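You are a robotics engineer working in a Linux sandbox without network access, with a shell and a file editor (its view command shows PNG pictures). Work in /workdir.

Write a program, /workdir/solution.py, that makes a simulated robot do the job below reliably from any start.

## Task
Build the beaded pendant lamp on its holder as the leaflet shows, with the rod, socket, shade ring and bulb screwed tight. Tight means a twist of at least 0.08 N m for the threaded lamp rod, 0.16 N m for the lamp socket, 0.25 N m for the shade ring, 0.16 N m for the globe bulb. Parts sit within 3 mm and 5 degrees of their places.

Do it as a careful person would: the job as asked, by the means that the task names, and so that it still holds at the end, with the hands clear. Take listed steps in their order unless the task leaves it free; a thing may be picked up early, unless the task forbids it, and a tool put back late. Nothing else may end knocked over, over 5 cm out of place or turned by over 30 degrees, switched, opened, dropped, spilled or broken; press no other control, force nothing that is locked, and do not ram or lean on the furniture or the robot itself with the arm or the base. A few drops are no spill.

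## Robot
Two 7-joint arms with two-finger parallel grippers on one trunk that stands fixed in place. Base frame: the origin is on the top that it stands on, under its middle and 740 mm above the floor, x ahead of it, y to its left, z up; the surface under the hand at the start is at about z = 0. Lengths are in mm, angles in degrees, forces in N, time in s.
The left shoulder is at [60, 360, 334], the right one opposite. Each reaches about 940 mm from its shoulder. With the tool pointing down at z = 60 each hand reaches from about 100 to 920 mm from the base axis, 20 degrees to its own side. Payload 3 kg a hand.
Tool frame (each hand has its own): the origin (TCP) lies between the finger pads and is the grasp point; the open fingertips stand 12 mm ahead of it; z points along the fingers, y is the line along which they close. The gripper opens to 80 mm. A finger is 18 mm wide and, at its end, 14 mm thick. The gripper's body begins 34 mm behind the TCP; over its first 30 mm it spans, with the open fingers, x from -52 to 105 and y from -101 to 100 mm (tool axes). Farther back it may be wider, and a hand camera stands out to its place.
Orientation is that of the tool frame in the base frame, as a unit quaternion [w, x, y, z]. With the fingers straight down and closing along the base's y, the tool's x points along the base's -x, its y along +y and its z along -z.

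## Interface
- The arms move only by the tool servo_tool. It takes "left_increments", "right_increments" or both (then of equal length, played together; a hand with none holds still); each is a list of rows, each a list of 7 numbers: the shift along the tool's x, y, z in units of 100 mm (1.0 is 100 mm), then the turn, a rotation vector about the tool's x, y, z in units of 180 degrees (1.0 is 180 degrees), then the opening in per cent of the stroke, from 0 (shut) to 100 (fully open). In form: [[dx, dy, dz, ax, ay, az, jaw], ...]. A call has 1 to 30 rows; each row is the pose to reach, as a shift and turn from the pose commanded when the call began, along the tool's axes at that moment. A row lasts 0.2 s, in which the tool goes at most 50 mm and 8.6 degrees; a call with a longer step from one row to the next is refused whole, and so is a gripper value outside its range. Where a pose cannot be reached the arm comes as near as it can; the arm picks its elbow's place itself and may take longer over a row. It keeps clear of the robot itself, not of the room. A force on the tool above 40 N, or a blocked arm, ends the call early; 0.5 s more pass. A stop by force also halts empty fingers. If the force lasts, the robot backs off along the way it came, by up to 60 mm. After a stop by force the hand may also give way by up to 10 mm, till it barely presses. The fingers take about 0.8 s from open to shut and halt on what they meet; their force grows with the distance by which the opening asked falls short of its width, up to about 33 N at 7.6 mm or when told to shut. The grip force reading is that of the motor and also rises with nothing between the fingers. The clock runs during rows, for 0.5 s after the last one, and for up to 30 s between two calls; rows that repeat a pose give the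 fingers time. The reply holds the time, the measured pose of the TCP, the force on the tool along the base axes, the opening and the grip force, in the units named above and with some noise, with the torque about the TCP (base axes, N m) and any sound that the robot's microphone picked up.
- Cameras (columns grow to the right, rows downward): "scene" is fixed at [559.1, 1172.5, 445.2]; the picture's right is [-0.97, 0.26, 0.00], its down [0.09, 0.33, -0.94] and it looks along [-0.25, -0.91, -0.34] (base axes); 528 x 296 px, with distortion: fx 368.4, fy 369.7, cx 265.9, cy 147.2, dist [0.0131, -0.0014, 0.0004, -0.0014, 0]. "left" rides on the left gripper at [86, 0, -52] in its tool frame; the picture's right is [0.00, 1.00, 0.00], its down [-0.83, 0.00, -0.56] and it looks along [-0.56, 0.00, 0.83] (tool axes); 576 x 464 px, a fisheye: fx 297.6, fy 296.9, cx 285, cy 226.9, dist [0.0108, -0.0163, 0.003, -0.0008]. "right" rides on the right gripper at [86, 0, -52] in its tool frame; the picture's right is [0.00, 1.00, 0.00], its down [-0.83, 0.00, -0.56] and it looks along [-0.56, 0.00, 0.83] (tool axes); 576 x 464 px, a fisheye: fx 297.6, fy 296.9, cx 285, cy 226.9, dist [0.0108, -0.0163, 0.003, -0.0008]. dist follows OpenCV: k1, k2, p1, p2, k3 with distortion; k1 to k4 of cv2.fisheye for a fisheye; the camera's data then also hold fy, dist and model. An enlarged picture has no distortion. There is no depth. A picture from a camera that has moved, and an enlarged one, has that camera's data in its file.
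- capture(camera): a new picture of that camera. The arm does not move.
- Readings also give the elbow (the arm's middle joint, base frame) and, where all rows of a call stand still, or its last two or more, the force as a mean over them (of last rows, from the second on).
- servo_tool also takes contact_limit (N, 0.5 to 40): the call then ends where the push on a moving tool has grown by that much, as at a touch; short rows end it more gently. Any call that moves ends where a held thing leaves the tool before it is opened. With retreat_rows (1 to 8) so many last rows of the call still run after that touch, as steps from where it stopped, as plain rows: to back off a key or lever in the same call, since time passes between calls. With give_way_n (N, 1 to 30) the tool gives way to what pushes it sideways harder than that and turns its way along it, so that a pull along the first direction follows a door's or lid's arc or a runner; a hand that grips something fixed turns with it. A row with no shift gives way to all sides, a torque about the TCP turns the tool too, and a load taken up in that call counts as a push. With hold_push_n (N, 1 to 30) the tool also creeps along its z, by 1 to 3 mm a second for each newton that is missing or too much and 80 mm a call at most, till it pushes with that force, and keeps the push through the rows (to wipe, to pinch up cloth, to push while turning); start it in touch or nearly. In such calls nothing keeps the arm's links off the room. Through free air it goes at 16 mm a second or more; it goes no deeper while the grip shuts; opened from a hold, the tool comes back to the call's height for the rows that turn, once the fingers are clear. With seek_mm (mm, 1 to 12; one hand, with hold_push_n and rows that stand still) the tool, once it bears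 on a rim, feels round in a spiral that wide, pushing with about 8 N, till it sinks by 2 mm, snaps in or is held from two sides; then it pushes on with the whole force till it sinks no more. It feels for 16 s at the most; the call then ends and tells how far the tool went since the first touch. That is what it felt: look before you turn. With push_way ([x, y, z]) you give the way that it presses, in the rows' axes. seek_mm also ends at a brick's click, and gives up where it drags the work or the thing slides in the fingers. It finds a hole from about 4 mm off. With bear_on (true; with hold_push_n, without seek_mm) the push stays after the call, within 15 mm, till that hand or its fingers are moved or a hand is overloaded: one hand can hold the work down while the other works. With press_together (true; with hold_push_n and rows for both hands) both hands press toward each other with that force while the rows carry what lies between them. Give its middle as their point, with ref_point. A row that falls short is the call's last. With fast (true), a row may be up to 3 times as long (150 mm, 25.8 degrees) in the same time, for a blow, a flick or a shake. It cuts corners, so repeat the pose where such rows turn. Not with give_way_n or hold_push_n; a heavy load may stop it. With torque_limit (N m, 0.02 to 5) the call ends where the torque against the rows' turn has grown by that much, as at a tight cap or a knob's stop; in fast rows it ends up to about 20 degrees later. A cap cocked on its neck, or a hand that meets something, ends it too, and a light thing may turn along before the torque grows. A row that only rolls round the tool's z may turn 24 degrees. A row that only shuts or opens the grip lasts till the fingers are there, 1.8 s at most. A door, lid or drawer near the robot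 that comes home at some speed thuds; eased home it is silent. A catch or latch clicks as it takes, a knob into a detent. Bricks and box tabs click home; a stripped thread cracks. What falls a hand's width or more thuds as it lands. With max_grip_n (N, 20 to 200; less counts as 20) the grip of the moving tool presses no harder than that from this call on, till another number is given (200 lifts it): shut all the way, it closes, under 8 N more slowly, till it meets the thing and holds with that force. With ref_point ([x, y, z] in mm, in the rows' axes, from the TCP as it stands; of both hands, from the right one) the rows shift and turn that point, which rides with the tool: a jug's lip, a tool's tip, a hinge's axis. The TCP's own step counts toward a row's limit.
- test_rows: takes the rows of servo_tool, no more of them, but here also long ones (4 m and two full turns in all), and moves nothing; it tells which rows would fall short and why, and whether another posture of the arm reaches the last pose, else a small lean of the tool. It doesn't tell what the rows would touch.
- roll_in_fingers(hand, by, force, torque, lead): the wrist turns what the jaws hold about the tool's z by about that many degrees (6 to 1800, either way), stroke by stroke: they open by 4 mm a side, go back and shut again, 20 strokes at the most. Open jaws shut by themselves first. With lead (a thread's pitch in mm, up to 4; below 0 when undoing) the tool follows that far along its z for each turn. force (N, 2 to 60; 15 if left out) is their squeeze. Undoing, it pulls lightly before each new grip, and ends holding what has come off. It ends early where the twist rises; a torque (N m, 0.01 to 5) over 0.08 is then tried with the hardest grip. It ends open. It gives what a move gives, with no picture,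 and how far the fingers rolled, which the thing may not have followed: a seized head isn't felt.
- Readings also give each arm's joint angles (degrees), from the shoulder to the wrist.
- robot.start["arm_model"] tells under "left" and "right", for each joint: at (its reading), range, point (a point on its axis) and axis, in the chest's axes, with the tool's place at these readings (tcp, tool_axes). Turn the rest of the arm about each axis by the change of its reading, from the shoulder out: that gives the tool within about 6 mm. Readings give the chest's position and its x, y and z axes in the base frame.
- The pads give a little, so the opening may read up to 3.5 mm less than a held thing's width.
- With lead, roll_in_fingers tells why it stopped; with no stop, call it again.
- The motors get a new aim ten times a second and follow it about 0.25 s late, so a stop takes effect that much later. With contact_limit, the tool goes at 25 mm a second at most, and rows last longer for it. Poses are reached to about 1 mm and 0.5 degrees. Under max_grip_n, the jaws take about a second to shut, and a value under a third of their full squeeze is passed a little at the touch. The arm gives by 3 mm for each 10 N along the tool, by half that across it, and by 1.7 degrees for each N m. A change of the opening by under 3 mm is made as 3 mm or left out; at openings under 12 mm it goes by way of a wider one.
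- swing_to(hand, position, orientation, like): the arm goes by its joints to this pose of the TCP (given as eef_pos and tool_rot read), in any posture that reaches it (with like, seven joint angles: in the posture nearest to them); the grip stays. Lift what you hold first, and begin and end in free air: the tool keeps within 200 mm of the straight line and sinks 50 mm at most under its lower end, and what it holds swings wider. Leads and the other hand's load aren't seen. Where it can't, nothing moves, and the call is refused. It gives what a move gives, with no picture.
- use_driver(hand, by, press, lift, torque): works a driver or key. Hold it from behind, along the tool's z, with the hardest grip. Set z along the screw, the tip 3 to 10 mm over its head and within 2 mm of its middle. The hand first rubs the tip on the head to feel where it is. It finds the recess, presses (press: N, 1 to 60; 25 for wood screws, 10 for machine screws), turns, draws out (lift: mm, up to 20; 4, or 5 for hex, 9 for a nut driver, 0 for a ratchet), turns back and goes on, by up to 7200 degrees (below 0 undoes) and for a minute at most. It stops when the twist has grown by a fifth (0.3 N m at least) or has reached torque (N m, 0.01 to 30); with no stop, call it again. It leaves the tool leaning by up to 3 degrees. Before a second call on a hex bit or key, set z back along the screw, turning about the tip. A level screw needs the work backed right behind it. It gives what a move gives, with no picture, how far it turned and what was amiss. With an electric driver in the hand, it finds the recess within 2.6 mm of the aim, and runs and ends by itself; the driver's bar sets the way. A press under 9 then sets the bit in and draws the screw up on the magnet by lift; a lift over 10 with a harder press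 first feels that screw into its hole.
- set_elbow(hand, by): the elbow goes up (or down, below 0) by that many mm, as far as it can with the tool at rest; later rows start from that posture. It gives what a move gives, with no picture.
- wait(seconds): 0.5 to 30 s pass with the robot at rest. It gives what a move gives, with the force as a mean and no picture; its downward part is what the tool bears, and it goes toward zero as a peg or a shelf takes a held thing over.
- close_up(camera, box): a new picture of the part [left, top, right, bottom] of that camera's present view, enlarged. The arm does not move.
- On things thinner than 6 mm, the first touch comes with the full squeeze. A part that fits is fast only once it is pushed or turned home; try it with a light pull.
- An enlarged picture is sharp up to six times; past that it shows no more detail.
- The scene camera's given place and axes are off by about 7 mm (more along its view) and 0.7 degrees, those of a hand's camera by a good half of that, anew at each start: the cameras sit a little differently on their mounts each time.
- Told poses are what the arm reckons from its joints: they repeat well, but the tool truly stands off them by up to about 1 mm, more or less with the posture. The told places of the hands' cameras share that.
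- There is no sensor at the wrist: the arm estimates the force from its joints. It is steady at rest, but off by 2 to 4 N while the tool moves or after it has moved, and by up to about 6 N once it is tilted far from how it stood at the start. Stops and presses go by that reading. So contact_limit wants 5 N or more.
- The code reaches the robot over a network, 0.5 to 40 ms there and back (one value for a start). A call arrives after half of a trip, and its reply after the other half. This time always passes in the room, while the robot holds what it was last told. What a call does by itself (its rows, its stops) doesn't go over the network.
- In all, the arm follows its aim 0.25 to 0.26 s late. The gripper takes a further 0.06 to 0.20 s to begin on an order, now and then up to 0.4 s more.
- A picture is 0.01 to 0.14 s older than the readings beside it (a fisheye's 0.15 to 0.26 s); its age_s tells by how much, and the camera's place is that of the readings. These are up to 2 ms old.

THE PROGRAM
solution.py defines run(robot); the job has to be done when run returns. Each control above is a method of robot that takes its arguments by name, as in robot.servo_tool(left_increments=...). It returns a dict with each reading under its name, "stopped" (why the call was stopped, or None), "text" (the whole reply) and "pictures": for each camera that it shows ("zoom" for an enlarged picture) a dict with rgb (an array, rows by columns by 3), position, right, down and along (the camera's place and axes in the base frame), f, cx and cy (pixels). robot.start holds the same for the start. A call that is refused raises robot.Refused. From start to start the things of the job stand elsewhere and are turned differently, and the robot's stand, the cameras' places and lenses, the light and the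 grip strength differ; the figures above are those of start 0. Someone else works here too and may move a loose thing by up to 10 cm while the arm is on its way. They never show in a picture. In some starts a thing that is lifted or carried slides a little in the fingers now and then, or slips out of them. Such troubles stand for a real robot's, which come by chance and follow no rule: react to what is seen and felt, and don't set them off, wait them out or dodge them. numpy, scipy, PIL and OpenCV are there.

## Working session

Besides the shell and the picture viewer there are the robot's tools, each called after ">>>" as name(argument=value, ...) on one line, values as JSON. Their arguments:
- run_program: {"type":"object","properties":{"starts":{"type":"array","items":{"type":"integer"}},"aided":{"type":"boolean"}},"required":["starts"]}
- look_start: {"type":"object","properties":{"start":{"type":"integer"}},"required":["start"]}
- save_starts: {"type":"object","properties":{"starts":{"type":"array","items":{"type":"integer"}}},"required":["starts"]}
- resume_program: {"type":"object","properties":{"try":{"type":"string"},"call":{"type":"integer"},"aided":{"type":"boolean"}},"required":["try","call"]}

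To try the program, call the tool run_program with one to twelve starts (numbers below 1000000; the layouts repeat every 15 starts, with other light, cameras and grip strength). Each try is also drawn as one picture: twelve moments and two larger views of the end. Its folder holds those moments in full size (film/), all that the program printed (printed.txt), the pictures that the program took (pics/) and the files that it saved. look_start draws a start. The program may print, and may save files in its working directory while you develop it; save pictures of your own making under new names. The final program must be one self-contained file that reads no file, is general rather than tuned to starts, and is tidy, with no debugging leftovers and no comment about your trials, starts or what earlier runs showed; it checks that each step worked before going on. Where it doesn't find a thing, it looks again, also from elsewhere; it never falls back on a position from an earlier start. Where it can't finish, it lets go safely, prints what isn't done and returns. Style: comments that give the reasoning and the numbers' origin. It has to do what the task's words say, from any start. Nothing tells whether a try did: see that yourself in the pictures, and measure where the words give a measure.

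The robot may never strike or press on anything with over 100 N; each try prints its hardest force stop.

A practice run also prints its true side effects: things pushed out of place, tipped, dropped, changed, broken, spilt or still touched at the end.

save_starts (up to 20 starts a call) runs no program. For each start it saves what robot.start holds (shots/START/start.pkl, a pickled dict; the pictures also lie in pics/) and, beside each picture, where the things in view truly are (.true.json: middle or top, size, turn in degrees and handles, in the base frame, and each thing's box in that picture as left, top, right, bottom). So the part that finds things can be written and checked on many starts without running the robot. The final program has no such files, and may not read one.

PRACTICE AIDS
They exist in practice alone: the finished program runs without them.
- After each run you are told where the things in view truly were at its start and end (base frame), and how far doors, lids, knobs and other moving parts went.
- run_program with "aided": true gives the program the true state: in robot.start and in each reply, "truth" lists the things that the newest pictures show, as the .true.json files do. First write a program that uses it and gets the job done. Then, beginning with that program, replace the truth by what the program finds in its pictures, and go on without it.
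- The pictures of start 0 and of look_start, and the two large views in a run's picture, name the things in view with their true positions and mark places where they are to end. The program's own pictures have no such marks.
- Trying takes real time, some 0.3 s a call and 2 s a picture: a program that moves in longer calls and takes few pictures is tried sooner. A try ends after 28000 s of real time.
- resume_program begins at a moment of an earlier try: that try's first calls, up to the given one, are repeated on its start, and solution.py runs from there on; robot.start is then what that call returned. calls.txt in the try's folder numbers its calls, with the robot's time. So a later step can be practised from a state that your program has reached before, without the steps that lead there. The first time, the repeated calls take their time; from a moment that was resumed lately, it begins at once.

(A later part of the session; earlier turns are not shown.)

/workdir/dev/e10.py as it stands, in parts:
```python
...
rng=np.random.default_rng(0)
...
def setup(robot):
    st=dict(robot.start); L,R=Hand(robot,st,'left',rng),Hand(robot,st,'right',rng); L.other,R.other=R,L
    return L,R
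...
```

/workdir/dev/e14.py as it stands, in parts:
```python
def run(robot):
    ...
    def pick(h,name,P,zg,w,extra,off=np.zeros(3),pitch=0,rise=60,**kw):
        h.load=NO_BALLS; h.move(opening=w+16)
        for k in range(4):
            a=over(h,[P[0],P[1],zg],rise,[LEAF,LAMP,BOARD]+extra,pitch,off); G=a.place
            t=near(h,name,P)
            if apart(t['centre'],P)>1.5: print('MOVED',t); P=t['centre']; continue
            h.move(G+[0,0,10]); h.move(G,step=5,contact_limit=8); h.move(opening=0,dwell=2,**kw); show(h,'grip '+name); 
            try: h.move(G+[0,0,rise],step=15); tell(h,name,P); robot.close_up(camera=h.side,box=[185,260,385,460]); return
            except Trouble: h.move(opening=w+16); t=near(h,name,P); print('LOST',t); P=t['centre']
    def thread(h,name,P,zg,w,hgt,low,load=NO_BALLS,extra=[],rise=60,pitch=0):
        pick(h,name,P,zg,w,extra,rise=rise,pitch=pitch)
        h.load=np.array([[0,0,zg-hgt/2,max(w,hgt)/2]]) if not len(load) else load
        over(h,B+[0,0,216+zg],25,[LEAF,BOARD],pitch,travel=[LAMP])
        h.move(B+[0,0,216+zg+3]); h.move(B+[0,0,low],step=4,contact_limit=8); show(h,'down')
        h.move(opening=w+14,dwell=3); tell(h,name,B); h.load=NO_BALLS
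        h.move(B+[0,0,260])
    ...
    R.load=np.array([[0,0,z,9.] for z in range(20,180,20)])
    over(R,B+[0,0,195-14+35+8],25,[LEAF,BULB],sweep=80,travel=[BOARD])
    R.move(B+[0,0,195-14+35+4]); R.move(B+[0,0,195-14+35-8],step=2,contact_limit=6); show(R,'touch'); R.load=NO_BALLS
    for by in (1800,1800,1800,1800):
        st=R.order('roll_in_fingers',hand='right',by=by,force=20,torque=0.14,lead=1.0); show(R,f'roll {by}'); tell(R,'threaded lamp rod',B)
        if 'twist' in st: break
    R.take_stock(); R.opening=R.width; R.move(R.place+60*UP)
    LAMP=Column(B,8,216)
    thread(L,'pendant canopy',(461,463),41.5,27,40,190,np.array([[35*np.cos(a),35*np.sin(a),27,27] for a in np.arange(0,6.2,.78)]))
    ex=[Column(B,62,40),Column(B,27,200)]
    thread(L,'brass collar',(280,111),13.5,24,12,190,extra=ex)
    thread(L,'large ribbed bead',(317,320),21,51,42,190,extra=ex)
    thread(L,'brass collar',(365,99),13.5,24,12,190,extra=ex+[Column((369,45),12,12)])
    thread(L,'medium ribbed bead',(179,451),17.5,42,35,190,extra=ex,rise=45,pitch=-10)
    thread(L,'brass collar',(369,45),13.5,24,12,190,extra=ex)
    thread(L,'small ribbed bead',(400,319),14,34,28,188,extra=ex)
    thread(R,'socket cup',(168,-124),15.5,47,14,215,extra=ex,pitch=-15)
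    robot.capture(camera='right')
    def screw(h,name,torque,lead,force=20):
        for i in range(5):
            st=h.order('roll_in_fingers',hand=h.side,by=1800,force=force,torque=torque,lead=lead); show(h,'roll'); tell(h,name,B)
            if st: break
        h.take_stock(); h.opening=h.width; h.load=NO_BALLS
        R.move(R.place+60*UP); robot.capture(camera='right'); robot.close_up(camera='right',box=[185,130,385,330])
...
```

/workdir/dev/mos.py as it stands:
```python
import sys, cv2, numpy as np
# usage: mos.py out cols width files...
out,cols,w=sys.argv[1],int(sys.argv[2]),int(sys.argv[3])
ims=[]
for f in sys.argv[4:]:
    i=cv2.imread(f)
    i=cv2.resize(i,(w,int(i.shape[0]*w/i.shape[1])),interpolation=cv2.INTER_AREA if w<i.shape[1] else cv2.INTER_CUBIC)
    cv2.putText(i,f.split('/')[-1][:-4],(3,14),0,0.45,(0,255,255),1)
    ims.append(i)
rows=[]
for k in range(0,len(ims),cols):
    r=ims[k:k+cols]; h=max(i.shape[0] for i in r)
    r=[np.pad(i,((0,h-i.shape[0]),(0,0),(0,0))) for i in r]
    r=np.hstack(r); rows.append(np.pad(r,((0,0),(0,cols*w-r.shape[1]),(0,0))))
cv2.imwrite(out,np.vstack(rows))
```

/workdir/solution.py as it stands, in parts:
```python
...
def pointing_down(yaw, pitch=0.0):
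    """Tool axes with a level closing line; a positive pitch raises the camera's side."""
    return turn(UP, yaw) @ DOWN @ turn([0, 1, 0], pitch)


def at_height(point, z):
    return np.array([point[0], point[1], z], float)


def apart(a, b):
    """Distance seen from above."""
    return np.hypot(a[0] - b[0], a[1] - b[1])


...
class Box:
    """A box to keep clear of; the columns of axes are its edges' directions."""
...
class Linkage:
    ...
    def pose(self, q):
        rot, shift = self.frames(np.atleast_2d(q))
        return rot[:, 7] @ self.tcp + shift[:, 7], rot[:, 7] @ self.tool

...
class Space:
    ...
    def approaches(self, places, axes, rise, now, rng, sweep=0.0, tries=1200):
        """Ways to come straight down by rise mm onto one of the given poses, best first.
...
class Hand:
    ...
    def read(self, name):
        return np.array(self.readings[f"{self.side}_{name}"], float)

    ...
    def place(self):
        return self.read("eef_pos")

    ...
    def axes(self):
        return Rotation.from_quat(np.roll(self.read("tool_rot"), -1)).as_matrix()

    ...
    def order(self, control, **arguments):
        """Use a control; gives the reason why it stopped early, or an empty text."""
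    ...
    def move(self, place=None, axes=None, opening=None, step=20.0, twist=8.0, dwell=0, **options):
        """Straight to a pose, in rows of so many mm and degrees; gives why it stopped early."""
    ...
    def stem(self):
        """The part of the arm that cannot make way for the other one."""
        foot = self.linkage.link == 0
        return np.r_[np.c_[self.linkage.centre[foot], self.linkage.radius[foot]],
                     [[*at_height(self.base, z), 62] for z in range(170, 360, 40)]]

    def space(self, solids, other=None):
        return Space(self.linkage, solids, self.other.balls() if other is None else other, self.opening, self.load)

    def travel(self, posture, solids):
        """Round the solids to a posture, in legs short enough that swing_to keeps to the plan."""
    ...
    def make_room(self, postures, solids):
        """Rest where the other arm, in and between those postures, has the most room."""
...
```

View /workdir/tmp/a.png

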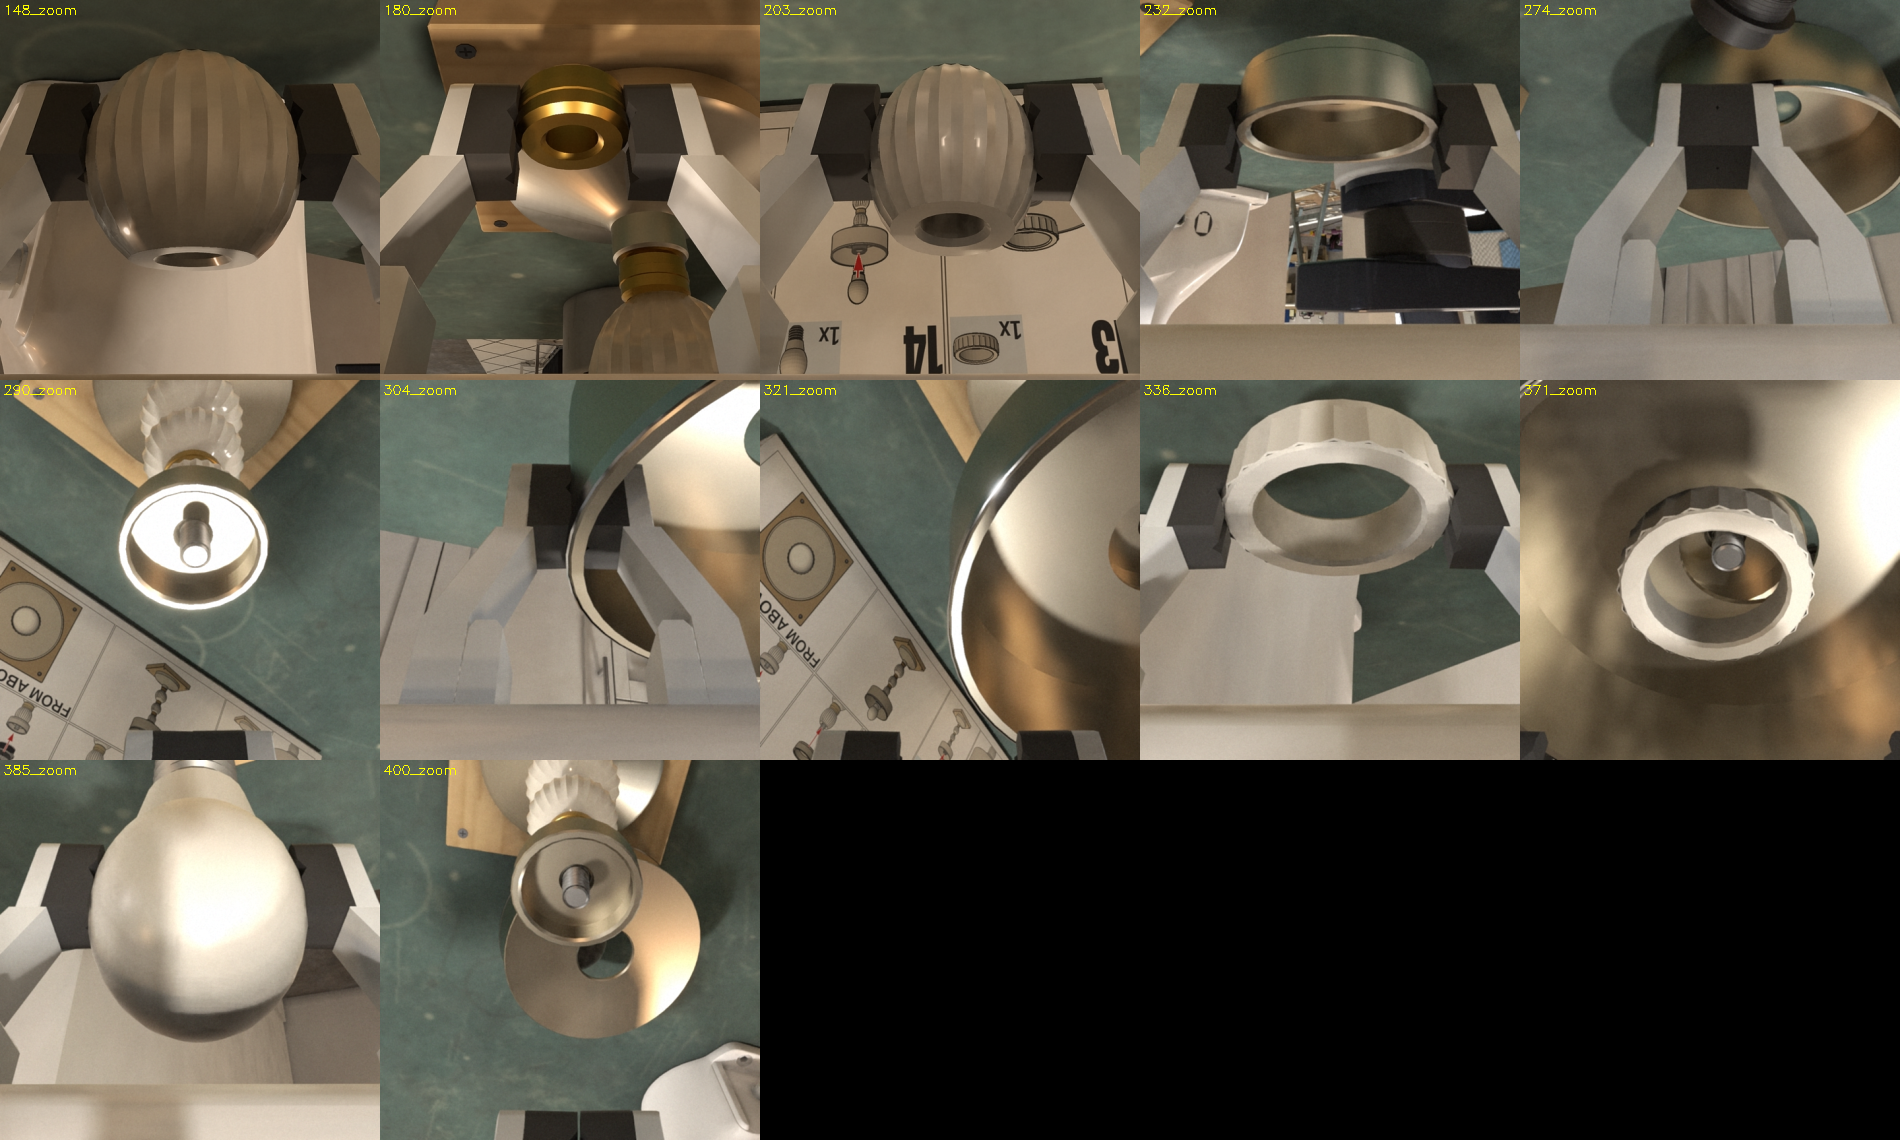

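```bash
cd /workdir && python - <<'EOF'
s=open('dev/e14.py').read()
a=s.index("    thread(L,'pendant canopy'"); b=s.index("    def screw(")
s=s[:a]+"    ex=[]\n"+s[b:]
s=s.replace("print('LOST',t); P=t['centre']","print('LOST',t); P=t['centre']; assert t['tilt']<9")
s=s.replace("if st: break","if st: assert 'twist' in st; break")
open('dev/e15.py','w').write(s)
EOF
cat src/[123]*.py dev/e10.py dev/e15.py > solution.py
```

```text
(no output)
```

>>> run_program(starts=[13], aided=true)

```text
start 13: the program crashed; ended at 537 s after 154 calls; force stops 0; side effects: none; picture: runs/019_start13/film.png
truly, at the start (base frame, mm): pendant canopy middle [461.0, 463.0, 20.0], turned -77.0 degrees; brass collar middle [369.0, 45.0, 6.0], turned -95.0 degrees; large ribbed bead middle [317.0, 320.0, 21.0], turned -80.0 degrees; brass collar middle [280.0, 111.0, 6.0], turned -58.0 degrees; medium ribbed bead middle [179.0, 451.0, 18.0], turned -86.0 degrees; brass collar middle [365.0, 99.0, 6.0], turned -90.0 degrees; small ribbed bead middle [400.0, 319.0, 14.0], turned -92.0 degrees; socket cup middle [168.0, -124.0, 7.0], turned -85.0 degrees; drum shade middle [485.0, -155.0, 20.0], turned -79.0 degrees; threaded lamp rod middle [400.0, -314.0, 111.0], turned -90.0 degrees; lamp socket middle [347.0, -213.0, 24.0], turned -62.0 degrees; shade ring middle [230.0, -287.0, 7.0], turned -78.0 degrees; globe bulb middle [400.0, -372.0, 44.0], turned -90.0 degrees; leaflet middle [564.0, 159.0, 133.0], turned -93.0 degrees
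truly, at the end (base frame, mm): pendant canopy middle [461.0, 463.0, 20.0], turned -77.0 degrees; brass collar middle [369.0, 45.0, 6.0], turned -95.0 degrees; large ribbed bead middle [317.0, 320.0, 21.0], turned -80.0 degrees; brass collar middle [280.0, 111.0, 6.0], turned -58.0 degrees; medium ribbed bead middle [179.0, 451.0, 18.0], turned -86.0 degrees; brass collar middle [365.0, 99.0, 6.0], turned -90.0 degrees; small ribbed bead middle [400.0, 319.0, 14.0], turned -92.0 degrees; socket cup middle [168.0, -124.0, 7.0], turned -85.0 degrees; drum shade middle [271.0, 15.0, 239.0], turned -38.0 degrees; lamp socket middle [270.0, 15.0, 228.0], turned -31.0 degrees; shade ring middle [270.0, 15.0, 229.0], turned 95.0 degrees; globe bulb middle [270.0, 15.0, 268.0], turned 149.0 degrees; leaflet middle [564.0, 159.0, 133.0], turned -93.0 degrees
ing 339.4 [ 230.4 -287.3   13.6] F [-1.7  0.  -1.1] Tz -0.12 w 51.0 43.9 q7 37.0  
   true [230.0, -287.0, 67.0] [60.0, 73.0] tilt 0 yaw -78.0
touch 352.6 [270.   14.8 241.8] F [ 0.1 -0.7  0.5] Tz -0.08 w 51.0 43.8 q7 -1.8 stopped in row 16 (right hand): the force on the tool changed by as much as was  
   true [270.0, 15.0, 235.0] [228.0, 241.0] tilt 0 yaw 102.0
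roll 415.9 [270.   15.2 236.2] F [-0.2 -1.1 -1.1] Tz -0.02 w 65.4 0.2 q7 118.7  ['fingers rolled: 1020.0', 'strokes: 7']
   true [270.0, 15.0, 229.0] [222.0, 235.0] tilt 0 yaw 161.0
roll 440.8 [269.9  15.4 235.4] F [-1.1 -0.6 -0.2] Tz -0.09 w 66.0 0.0 q7 9.1 the twist at the wrist rose to the torque asked for ['fingers rolled: 87.0', 'strokes: 3']
   true [270.0, 15.0, 229.0] [222.0, 235.0] tilt 0 yaw 96.0
grip globe bulb 451.1 [ 400.2 -372.3   57.8] F [-1.4  0.3  0.2] Tz -0.06 w 45.9 44.2 q7 -12.4  
   true [399.0, -372.0, 105.0] [66.0, 143.0] tilt 0 yaw -90.0
touch 461.2 [269.9  15.2 291.3] F [-1.2 -0.3 -0.7] Tz 0.03 w 45.9 44.0 q7 2.1 stopped in row 11 (right hand): the force on the tool changed by as much as was  
   true [270.0, 15.0, 277.0] [239.0, 316.0] tilt 0 yaw -30.0
roll 535.7 [269.7  15.4 280.7] F [-1.2  0.1 -0.9] Tz 0.05 w 70.5 0.0 q7 -54.7 the twist at the wrist rose to the torque asked for ['fingers rolled: 882.0', 'strokes: 8']
   true [270.0, 15.0, 268.0] [230.0, 307.0] tilt 0 yaw 149.0
Traceback (most recent call last):
  File "solution.py", line 556, in run
    for n in ('threaded lamp rod','socket cup','lamp socket','drum shade','shade ring'): tell(R,n,B)
                                                                                         ~~~~^^^^^^^
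  File "solution.py", line 497, in tell
    def tell(h,name,P): t=near(h,name,P); print('   true',t['centre'],t['foot_top_z'],'tilt',t['tilt'],'yaw',t['yaw'])
                          ~~~~^^^^^^^^^^
  File "solution.py", line 496, in near
    c=h.robot.capture(camera=h.side)['truth']+h.robot.capture(camera='scene')['truth']; return min([t for t in c if t['name']==name],key=lambda t:apart(t['centre'],P))
                                                                                               ~~~^^^^^^^^^^^^^^^^^^^^^^^^^^^^^^^^^^^^^^^^^^^^^^^^^^^^^^^^^^^^^^^^^^^^^
ValueError: min() iterable argument is empty
```

```bash
cd /workdir && cut -c1-200 runs/019_start13/printed.txt | sed -n '6,24p'; python dev/mos.py tmp/a.png 4 470 $(ls runs/019_start13/pics/*zoom.png | tail -8)
```

```text
roll 1800 168.9 [269.7  14.9 201. ] F [-0.5  0.6 -0.2] Tz -0.04 w 17.4 0.0 q7 8.4 the twist at the wrist rose to the torque asked for ['fingers rolled: 64.0', 'strokes: 3']
   true [270.0, 15.0, 119.0] [22.0, 216.0] tilt 0 yaw -28.0
grip lamp socket 178.5 [ 346.8 -213.4   40.1] F [-0.1 -1.4 -0.4] Tz 0.03 w 36.9 44.6 q7 0.3  
   true [348.0, -213.0, 84.0] [60.0, 108.0] tilt 0 yaw -62.0
touch 188.2 [269.7  14.2 248. ] F [-2.1 -1.3  1.2] Tz 0.0 w 36.9 43.7 q7 -28.8 stopped in row 8 (right hand): the force on the tool changed by as much as was a 
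   true [270.0, 15.0, 232.0] [208.0, 256.0] tilt 0 yaw -32.0
roll 255.1 [270.1  14.8 244.4] F [ 0.4  0.1 -0.1] Tz 0.0 w 56.7 0.0 q7 118.7  ['fingers rolled: 1060.0', 'strokes: 7']
   true [270.0, 15.0, 229.0] [205.0, 253.0] tilt 0 yaw -10.0
roll 304.1 [270.   15.1 242.8] F [ 0.   0.8 -0.9] Tz -0.14 w 56.1 0.0 q7 -19.2 the twist at the wrist rose to the torque asked for ['fingers rolled: 364.0', 'strokes: 5']
   true [270.0, 15.0, 228.0] [204.0, 252.0] tilt 0 yaw -33.0
grip drum shade 314.2 [ 519.5 -213.9   31.4] F [-0.9 -1.3  0.6] Tz 0.07 w 3.3 44.1 q7 -19.8  
   true [486.0, -155.0, 79.0] [58.0, 100.0] tilt 1 yaw -80.0
   true [270.0, 15.0, 296.0] [275.0, 317.0] tilt 1 yaw -40.0
touch 324.4 [334.9  -9.1 250.3] F [-0.1 -0.9 -0.6] Tz -0.01 w 3.3 44.2 q7 -20.8 stopped in row 14 (right hand): the force on the tool changed by as much as was  
   true [271.0, 15.0, 239.0] [219.0, 259.0] tilt 0 yaw -40.0
   true [271.0, 15.0, 239.0] [219.0, 259.0] tilt 0 yaw -40.0
grip shade ring 339.4 [ 230.4 -287.3   13.6] F [-1.7  0.  -1.1] Tz -0.12 w 51.0 43.9 q7 37.0  
   true [230.0, -287.0, 67.0] [60.0, 73.0] tilt 0 yaw -78.0
touch 352.6 [270.   14.8 241.8] F [ 0.1 -0.7  0.5] Tz -0.08 w 51.0 43.8 q7 -1.8 stopped in row 16 (right hand): the force on the tool changed by as much as was  
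```

View /workdir/tmp/a.png

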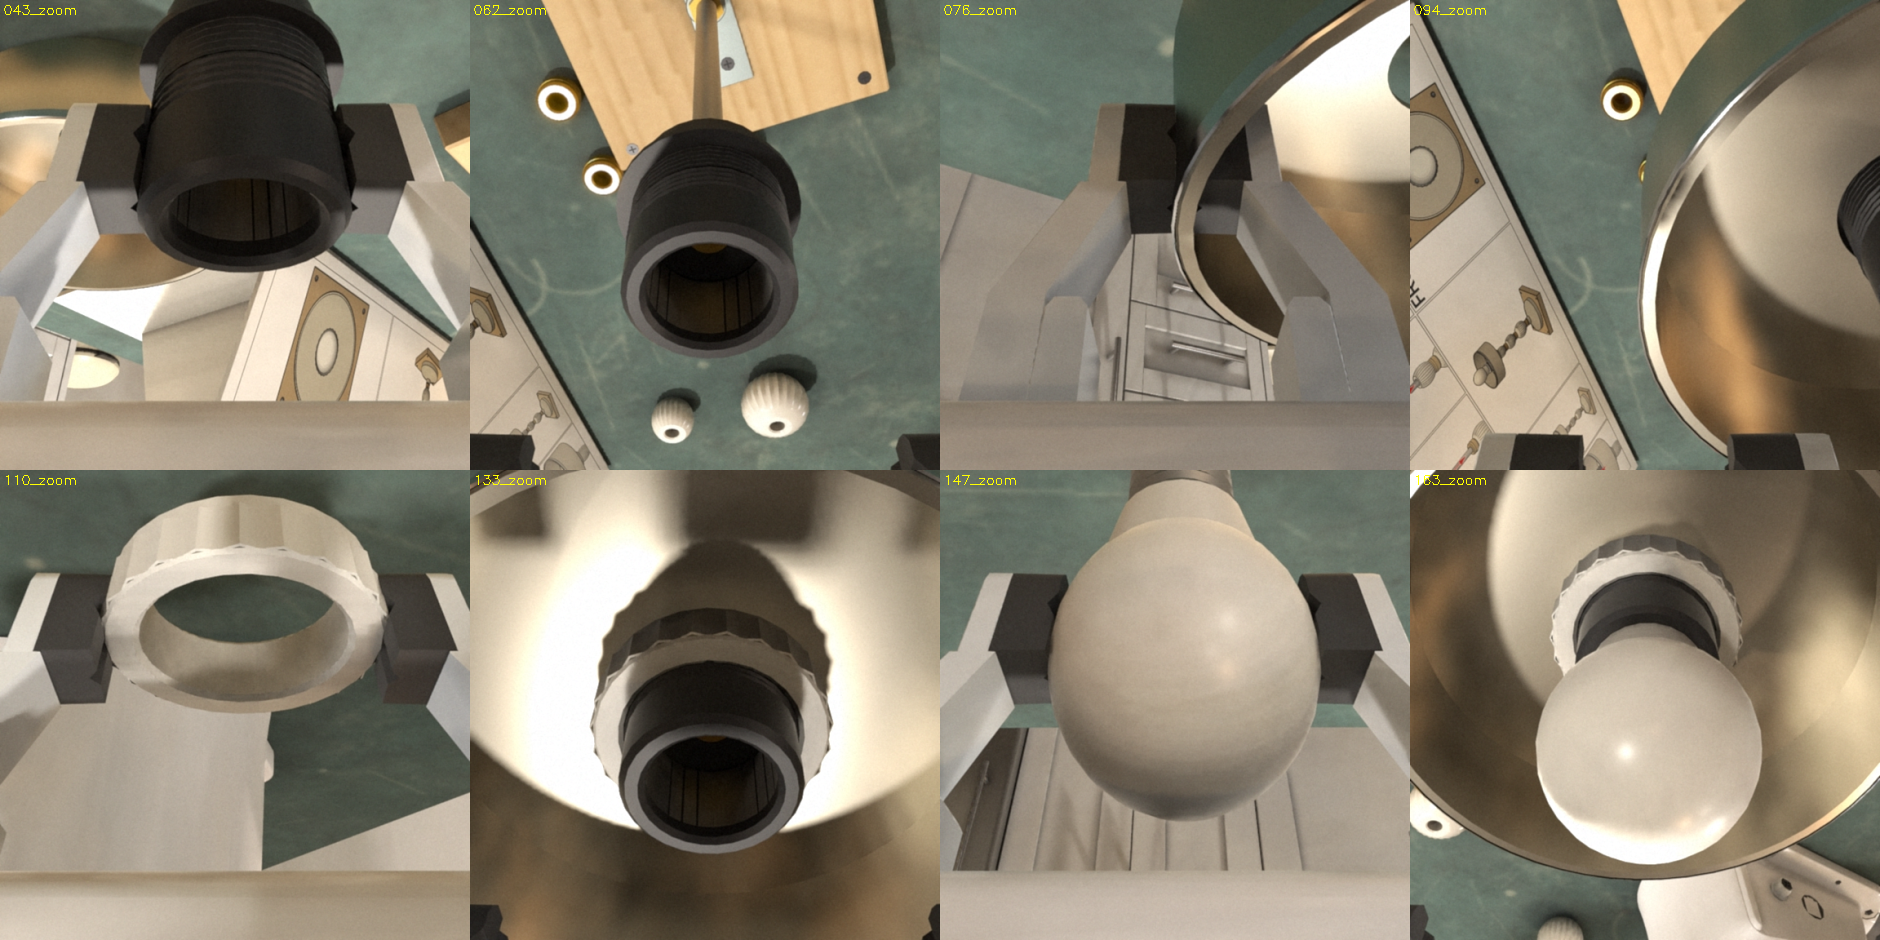

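```bash
cd /workdir
cat > src/40_view.py <<'EOF'


# ---------------------------------------------------------------- pictures

class View:
    """A picture with its camera. The mount (shift in mm and turn in degrees, in the camera's
    own axes) says how the camera truly sits compared with its told pose."""

    def __init__(self, picture, mount):
        self.rgb = picture["rgb"]
        self.size = np.array(self.rgb.shape[1::-1])
        self.centre = np.array([picture["cx"], picture["cy"]])
        self.focal = np.array([picture["f"], picture.get("fy", picture["f"])])
        self.fisheye = picture["dist"] if picture.get("model") == "fisheye" else None
        self.told_place = np.array(picture["position"], float)
        self.told_axes = Rotation.from_matrix(np.c_[picture["right"], picture["down"], picture["along"]]).as_matrix()
        self.remount(mount)

    def remount(self, mount):
        self.place = self.told_place + self.told_axes @ mount[:3]
        self.axes = self.told_axes @ Rotation.from_rotvec(mount[3:], degrees=True).as_matrix()
        return self

    def _bend(self, angle):
        return angle * np.polyval([*self.fisheye[::-1], 1], angle ** 2)

    def project(self, points):
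        local = (points - self.place) @ self.axes
        if self.fisheye is None:
            return self.centre + self.focal * local[..., :2] / np.maximum(local[..., 2:], 1e-3)
        off = np.linalg.norm(local[..., :2], axis=-1, keepdims=True) + 1e-9
        angle = np.minimum(np.arctan2(off, local[..., 2:]), 1.6)
        return self.centre + self.focal * local[..., :2] / off * self._bend(angle)

    def rays(self, pixels):
        flat = (pixels - self.centre) / self.focal
        off = np.linalg.norm(flat, axis=-1, keepdims=True) + 1e-9
        table = np.linspace(0, 1.6, 200)
        angle = np.arctan(off) if self.fisheye is None else np.interp(off, self._bend(table), table)
        return np.concatenate([flat / off * np.sin(angle), np.cos(angle)], -1) @ self.axes.T

    def on_level(self, pixels, z):
        """Where the pixels' rays meet the height z; rays that never do end far away."""
        rays = self.rays(pixels)
        return self.place + rays * (self.place[2] - z) / np.maximum(-rays[..., 2:], 1e-3)

    def shows(self, pixels, border=0):
        return ((pixels >= border) & (pixels <= self.size - 1 - border)).all(-1)

    def scale(self, point):
        """Pixels for each mm at that point."""
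        return np.abs(self.project(point + self.axes[:, 0] / 2) - self.project(point - self.axes[:, 0] / 2))[0]
EOF
cat > dev/e16.py <<'EOF'
import pickle
def station(h,xy,z,solids,pitch=20):
    yaws=np.arange(-180,180,10.); Rs=pointing_down(yaws,pitch); Ps=np.array([*xy,z],float)-Rs@[86,0,-52]
    keep=np.abs(np.sin(np.radians(yaws)))<0.4
    A=h.space(solids,h.other.stem()).approaches(Ps[keep],Rs[keep],0,h.joints,rng)
    h.other.make_room([h.joints,A[0].above],solids); h.travel(A[0].above,solids); h.order('wait',seconds=0.5)
def zoomat(h,v,P,half):
    uv=v.project(np.array(P,float)); r=max(39,half*v.focal[0]/np.linalg.norm(P-v.place)); uv=np.clip(uv,r,v.size-r)
    return h.robot.close_up(camera=h.side,box=[int(x) for x in (*(uv-r),*(uv+r))])['pictures']['zoom']
def run(robot):
    L,R=setup(robot); SLAB=Box([400,0,0],np.eye(3),[3000,3000,2*280]); out=[]; seen=[]
    for h in (L,R): h.move(at_height(h.place,max(390,h.place[2])),opening=80)
    for xy in ((330,280),(330,-280),(150,-110),(150,130),(520,450)):
        h=L if xy[1]>0 else R
        station(h,xy,500,[SLAB]); c=robot.capture(camera=h.side); pic=c['pictures'][h.side]; v=View(pic,np.zeros(6))
        d=dict(side=h.side,full=pic,truth=c['truth'],st={k:x for k,x in h.readings.items() if k not in('pictures','truth')},zooms=[])
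        for t in c['truth']:
            P=np.array(t['centre'])
            if t['name']!='leaflet' and v.shows(v.project(P),20) and apart(P,xy)<400 and not any(apart(P,s)<3 for s in seen):
                seen.append(P); d['zooms'].append((t,zoomat(h,v,P+rng.normal(0,3,3),100)))
        out.append(d)
    pickle.dump(out,open('survey.pkl','wb')); print(len(seen),[ (t['name'],t['centre'][:2]) for d in out for t,_ in d['zooms'] if t['name'] in('lamp socket','shade ring')])
EOF
cat src/[1234]*.py dev/e10.py dev/e16.py > solution.py
```

```text
(no output)
```

>>> run_program(starts=[0,3,4,11], aided=true)

```text
start 0: the program ran to its end; ended at 24 s after 32 calls; force stops 0; side effects: none; picture: runs/020_start0/film.png
truly, at the start (base frame, mm): pendant canopy middle [624.0, 490.0, 20.0], turned -132.0 degrees; brass collar middle [211.0, 384.0, 6.0], turned -171.0 degrees; large ribbed bead middle [474.0, 384.0, 21.0], turned -141.0 degrees; brass collar middle [374.0, 446.0, 6.0], turned -138.0 degrees; medium ribbed bead middle [546.0, 576.0, 18.0], turned -115.0 degrees; brass collar middle [368.0, 314.0, 6.0], turned -148.0 degrees; small ribbed bead middle [346.0, 549.0, 14.0], turned -106.0 degrees; socket cup middle [89.0, 144.0, 7.0], turned -164.0 degrees; drum shade middle [185.0, 1.0, 20.0], turned -142.0 degrees; threaded lamp rod middle [61.0, -81.0, 111.0], turned -135.0 degrees; globe bulb middle [20.0, -122.0, 44.0], turned -135.0 degrees; leaflet middle [471.0, 152.0, 133.0], turned -136.0 degrees
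truly, at the end (base frame, mm): pendant canopy middle [624.0, 490.0, 20.0], turned -132.0 degrees; brass collar middle [211.0, 384.0, 6.0], turned -171.0 degrees; large ribbed bead middle [474.0, 384.0, 21.0], turned -141.0 degrees; brass collar middle [374.0, 446.0, 6.0], turned -138.0 degrees; medium ribbed bead middle [546.0, 576.0, 18.0], turned -115.0 degrees; brass collar middle [368.0, 314.0, 6.0], turned -148.0 degrees; small ribbed bead middle [346.0, 549.0, 14.0], turned -106.0 degrees; socket cup middle [89.0, 144.0, 7.0], turned -164.0 degrees; drum shade middle [185.0, 1.0, 20.0], turned -142.0 degrees; threaded lamp rod middle [61.0, -81.0, 111.0], turned -135.0 degrees; lamp socket middle [-69.0, 126.0, 24.0], turned -167.0 degrees; shade ring middle [-110.0, -3.0, 7.0], turned -135.0 degrees; globe bulb middle [20.0, -122.0, 44.0], turned -135.0 degrees
13 [('lamp socket', [-69.0, 126.0]), ('shade ring', [-110.0, -3.0])]

start 3: the program ran to its end; ended at 24 s after 32 calls; force stops 0; side effects: none; picture: runs/020_start3/film.png
truly, at the start (base frame, mm): pendant canopy middle [612.0, 450.0, 20.0], turned -130.0 degrees; brass collar middle [308.0, 220.0, 6.0], turned -110.0 degrees; large ribbed bead middle [409.0, 556.0, 21.0], turned -164.0 degrees; brass collar middle [260.0, 323.0, 6.0], turned -122.0 degrees; medium ribbed bead middle [524.0, 612.0, 18.0], turned -165.0 degrees; brass collar middle [299.0, 302.0, 6.0], turned -134.0 degrees; small ribbed bead middle [335.0, 484.0, 14.0], turned -173.0 degrees; socket cup middle [77.0, 116.0, 7.0], turned -144.0 degrees; drum shade middle [171.0, -19.0, 20.0], turned -137.0 degrees; threaded lamp rod middle [61.0, -81.0, 111.0], turned -135.0 degrees; globe bulb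 middle [20.0, -122.0, 44.0], turned -135.0 degrees; leaflet middle [450.0, 168.0, 133.0], turned -136.0 degrees
truly, at the end (base frame, mm): pendant canopy middle [612.0, 450.0, 20.0], turned -130.0 degrees; brass collar middle [308.0, 220.0, 6.0], turned -110.0 degrees; large ribbed bead middle [409.0, 556.0, 21.0], turned -164.0 degrees; brass collar middle [260.0, 323.0, 6.0], turned -122.0 degrees; medium ribbed bead middle [524.0, 612.0, 18.0], turned -165.0 degrees; brass collar middle [299.0, 302.0, 6.0], turned -134.0 degrees; small ribbed bead middle [335.0, 484.0, 14.0], turned -173.0 degrees; socket cup middle [77.0, 116.0, 7.0], turned -144.0 degrees; drum shade middle [171.0, -19.0, 20.0], turned -137.0 degrees; threaded lamp rod middle [61.0, -81.0, 111.0], turned -135.0 degrees; lamp socket middle [29.0, 198.0, 24.0], turned -168.0 degrees; shade ring middle [-55.0, 82.0, 7.0], turned -103.0 degrees; globe bulb middle [20.0, -122.0, 44.0], turned -135.0 degrees
13 [('lamp socket', [29.0, 198.0]), ('shade ring', [-55.0, 82.0])]

start 4: the program ran to its end; ended at 22 s after 32 calls; force stops 0; side effects: none; picture: runs/020_start4/film.png
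truly, at the start (base frame, mm): pendant canopy middle [444.0, 448.0, 20.0], turned -69.0 degrees; brass collar middle [128.0, 122.0, 6.0], turned -67.0 degrees; large ribbed bead middle [218.0, 306.0, 21.0], turned -100.0 degrees; brass collar middle [182.0, 105.0, 6.0], turned -53.0 degrees; medium ribbed bead middle [144.0, 473.0, 18.0], turned -107.0 degrees; brass collar middle [352.0, 196.0, 6.0], turned -80.0 degrees; small ribbed bead middle [273.0, 430.0, 14.0], turned -67.0 degrees; socket cup middle [272.0, -114.0, 7.0], turned -98.0 degrees; drum shade middle [398.0, -195.0, 20.0], turned -88.0 degrees; threaded lamp rod middle [400.0, -314.0, 111.0], turned -90.0 degrees; lamp socket middle [185.0, -190.0, 24.0], turned -63.0 degrees; shade ring middle [276.0, -357.0, 7.0], turned -53.0 degrees; globe bulb middle [400.0, -372.0, 44.0], turned -90.0 degrees; leaflet middle [559.0, 133.0, 133.0], turned -98.0 degrees
truly, at the end (base frame, mm): pendant canopy middle [444.0, 448.0, 20.0], turned -69.0 degrees; brass collar middle [128.0, 122.0, 6.0], turned -67.0 degrees; large ribbed bead middle [218.0, 306.0, 21.0], turned -100.0 degrees; brass collar middle [182.0, 105.0, 6.0], turned -53.0 degrees; medium ribbed bead middle [144.0, 473.0, 18.0], turned -107.0 degrees; brass collar middle [352.0, 196.0, 6.0], turned -80.0 degrees; small ribbed bead middle [273.0, 430.0, 14.0], turned -67.0 degrees; socket cup middle [272.0, -114.0, 7.0], turned -98.0 degrees; drum shade middle [398.0, -195.0, 20.0], turned -88.0 degrees; threaded lamp rod middle [400.0, -314.0, 111.0], turned -90.0 degrees; lamp socket middle [185.0, -190.0, 24.0], turned -63.0 degrees; shade ring middle [276.0, -357.0, 7.0], turned -53.0 degrees; globe bulb middle [400.0, -372.0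, 44.0], turned -90.0 degrees
13 [('lamp socket', [185.0, -190.0]), ('shade ring', [276.0, -357.0])]

start 11: the program ran to its end; ended at 20 s after 31 calls; force stops 0; side effects: none; picture: runs/020_start11/film.png
truly, at the start (base frame, mm): pendant canopy middle [433.0, 344.0, 20.0], turned -95.0 degrees; brass collar middle [196.0, 55.0, 6.0], turned -89.0 degrees; large ribbed bead middle [187.0, 126.0, 21.0], turned -108.0 degrees; brass collar middle [281.0, 102.0, 6.0], turned -87.0 degrees; medium ribbed bead middle [265.0, 361.0, 18.0], turned -85.0 degrees; brass collar middle [340.0, 78.0, 6.0], turned -98.0 degrees; small ribbed bead middle [201.0, 309.0, 14.0], turned -72.0 degrees; drum shade middle [466.0, -287.0, 20.0], turned -109.0 degrees; threaded lamp rod middle [400.0, -414.0, 111.0], turned -90.0 degrees; shade ring middle [326.0, -313.0, 7.0], turned -57.0 degrees; globe bulb middle [400.0, -472.0, 44.0], turned -90.0 degrees; leaflet middle [545.0, 50.0, 133.0], turned -92.0 degrees
truly, at the end (base frame, mm): pendant canopy middle [433.0, 344.0, 20.0], turned -95.0 degrees; brass collar middle [196.0, 55.0, 6.0], turned -89.0 degrees; large ribbed bead middle [187.0, 126.0, 21.0], turned -108.0 degrees; brass collar middle [281.0, 102.0, 6.0], turned -87.0 degrees; medium ribbed bead middle [265.0, 361.0, 18.0], turned -85.0 degrees; brass collar middle [340.0, 78.0, 6.0], turned -98.0 degrees; small ribbed bead middle [201.0, 309.0, 14.0], turned -72.0 degrees; socket cup middle [167.0, -215.0, 7.0], turned -97.0 degrees; drum shade middle [466.0, -287.0, 20.0], turned -109.0 degrees; threaded lamp rod middle [400.0, -414.0, 111.0], turned -90.0 degrees; lamp socket middle [222.0, -307.0, 24.0], turned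 -124.0 degrees; shade ring middle [326.0, -313.0, 7.0], turned -57.0 degrees; globe bulb middle [400.0, -472.0, 44.0], turned -90.0 degrees; leaflet middle [545.0, 50.0, 133.0], turned -92.0 degrees
13 [('lamp socket', [222.0, -307.0]), ('shade ring', [326.0, -313.0])]
```

```bash
cd /workdir && cat > dev/m9.py <<'EOF'
import pickle,cv2,numpy as np,sys
rows=[]
for r in sys.argv[1:]:
    D=pickle.load(open(f'runs/{r}/survey.pkl','rb'))
    ims=[d['full']['rgb'] for d in D[:4]]
    rows.append(np.hstack([cv2.resize(i,(480,387),interpolation=cv2.INTER_AREA) for i in ims]))
    z=[z['rgb'] for d in D for t,z in d['zooms'] if t['name'] in('lamp socket','shade ring','globe bulb','socket cup')]
    if r[-1] in '03': rows.append(np.hstack([cv2.resize(i,(480,480),interpolation=cv2.INTER_AREA) for i in z]))
cv2.imwrite('tmp/a.png',np.vstack(rows)[...,::-1])
EOF
python dev/m9.py 020_start0 020_start3 020_start4
```

```text
(no output)
```

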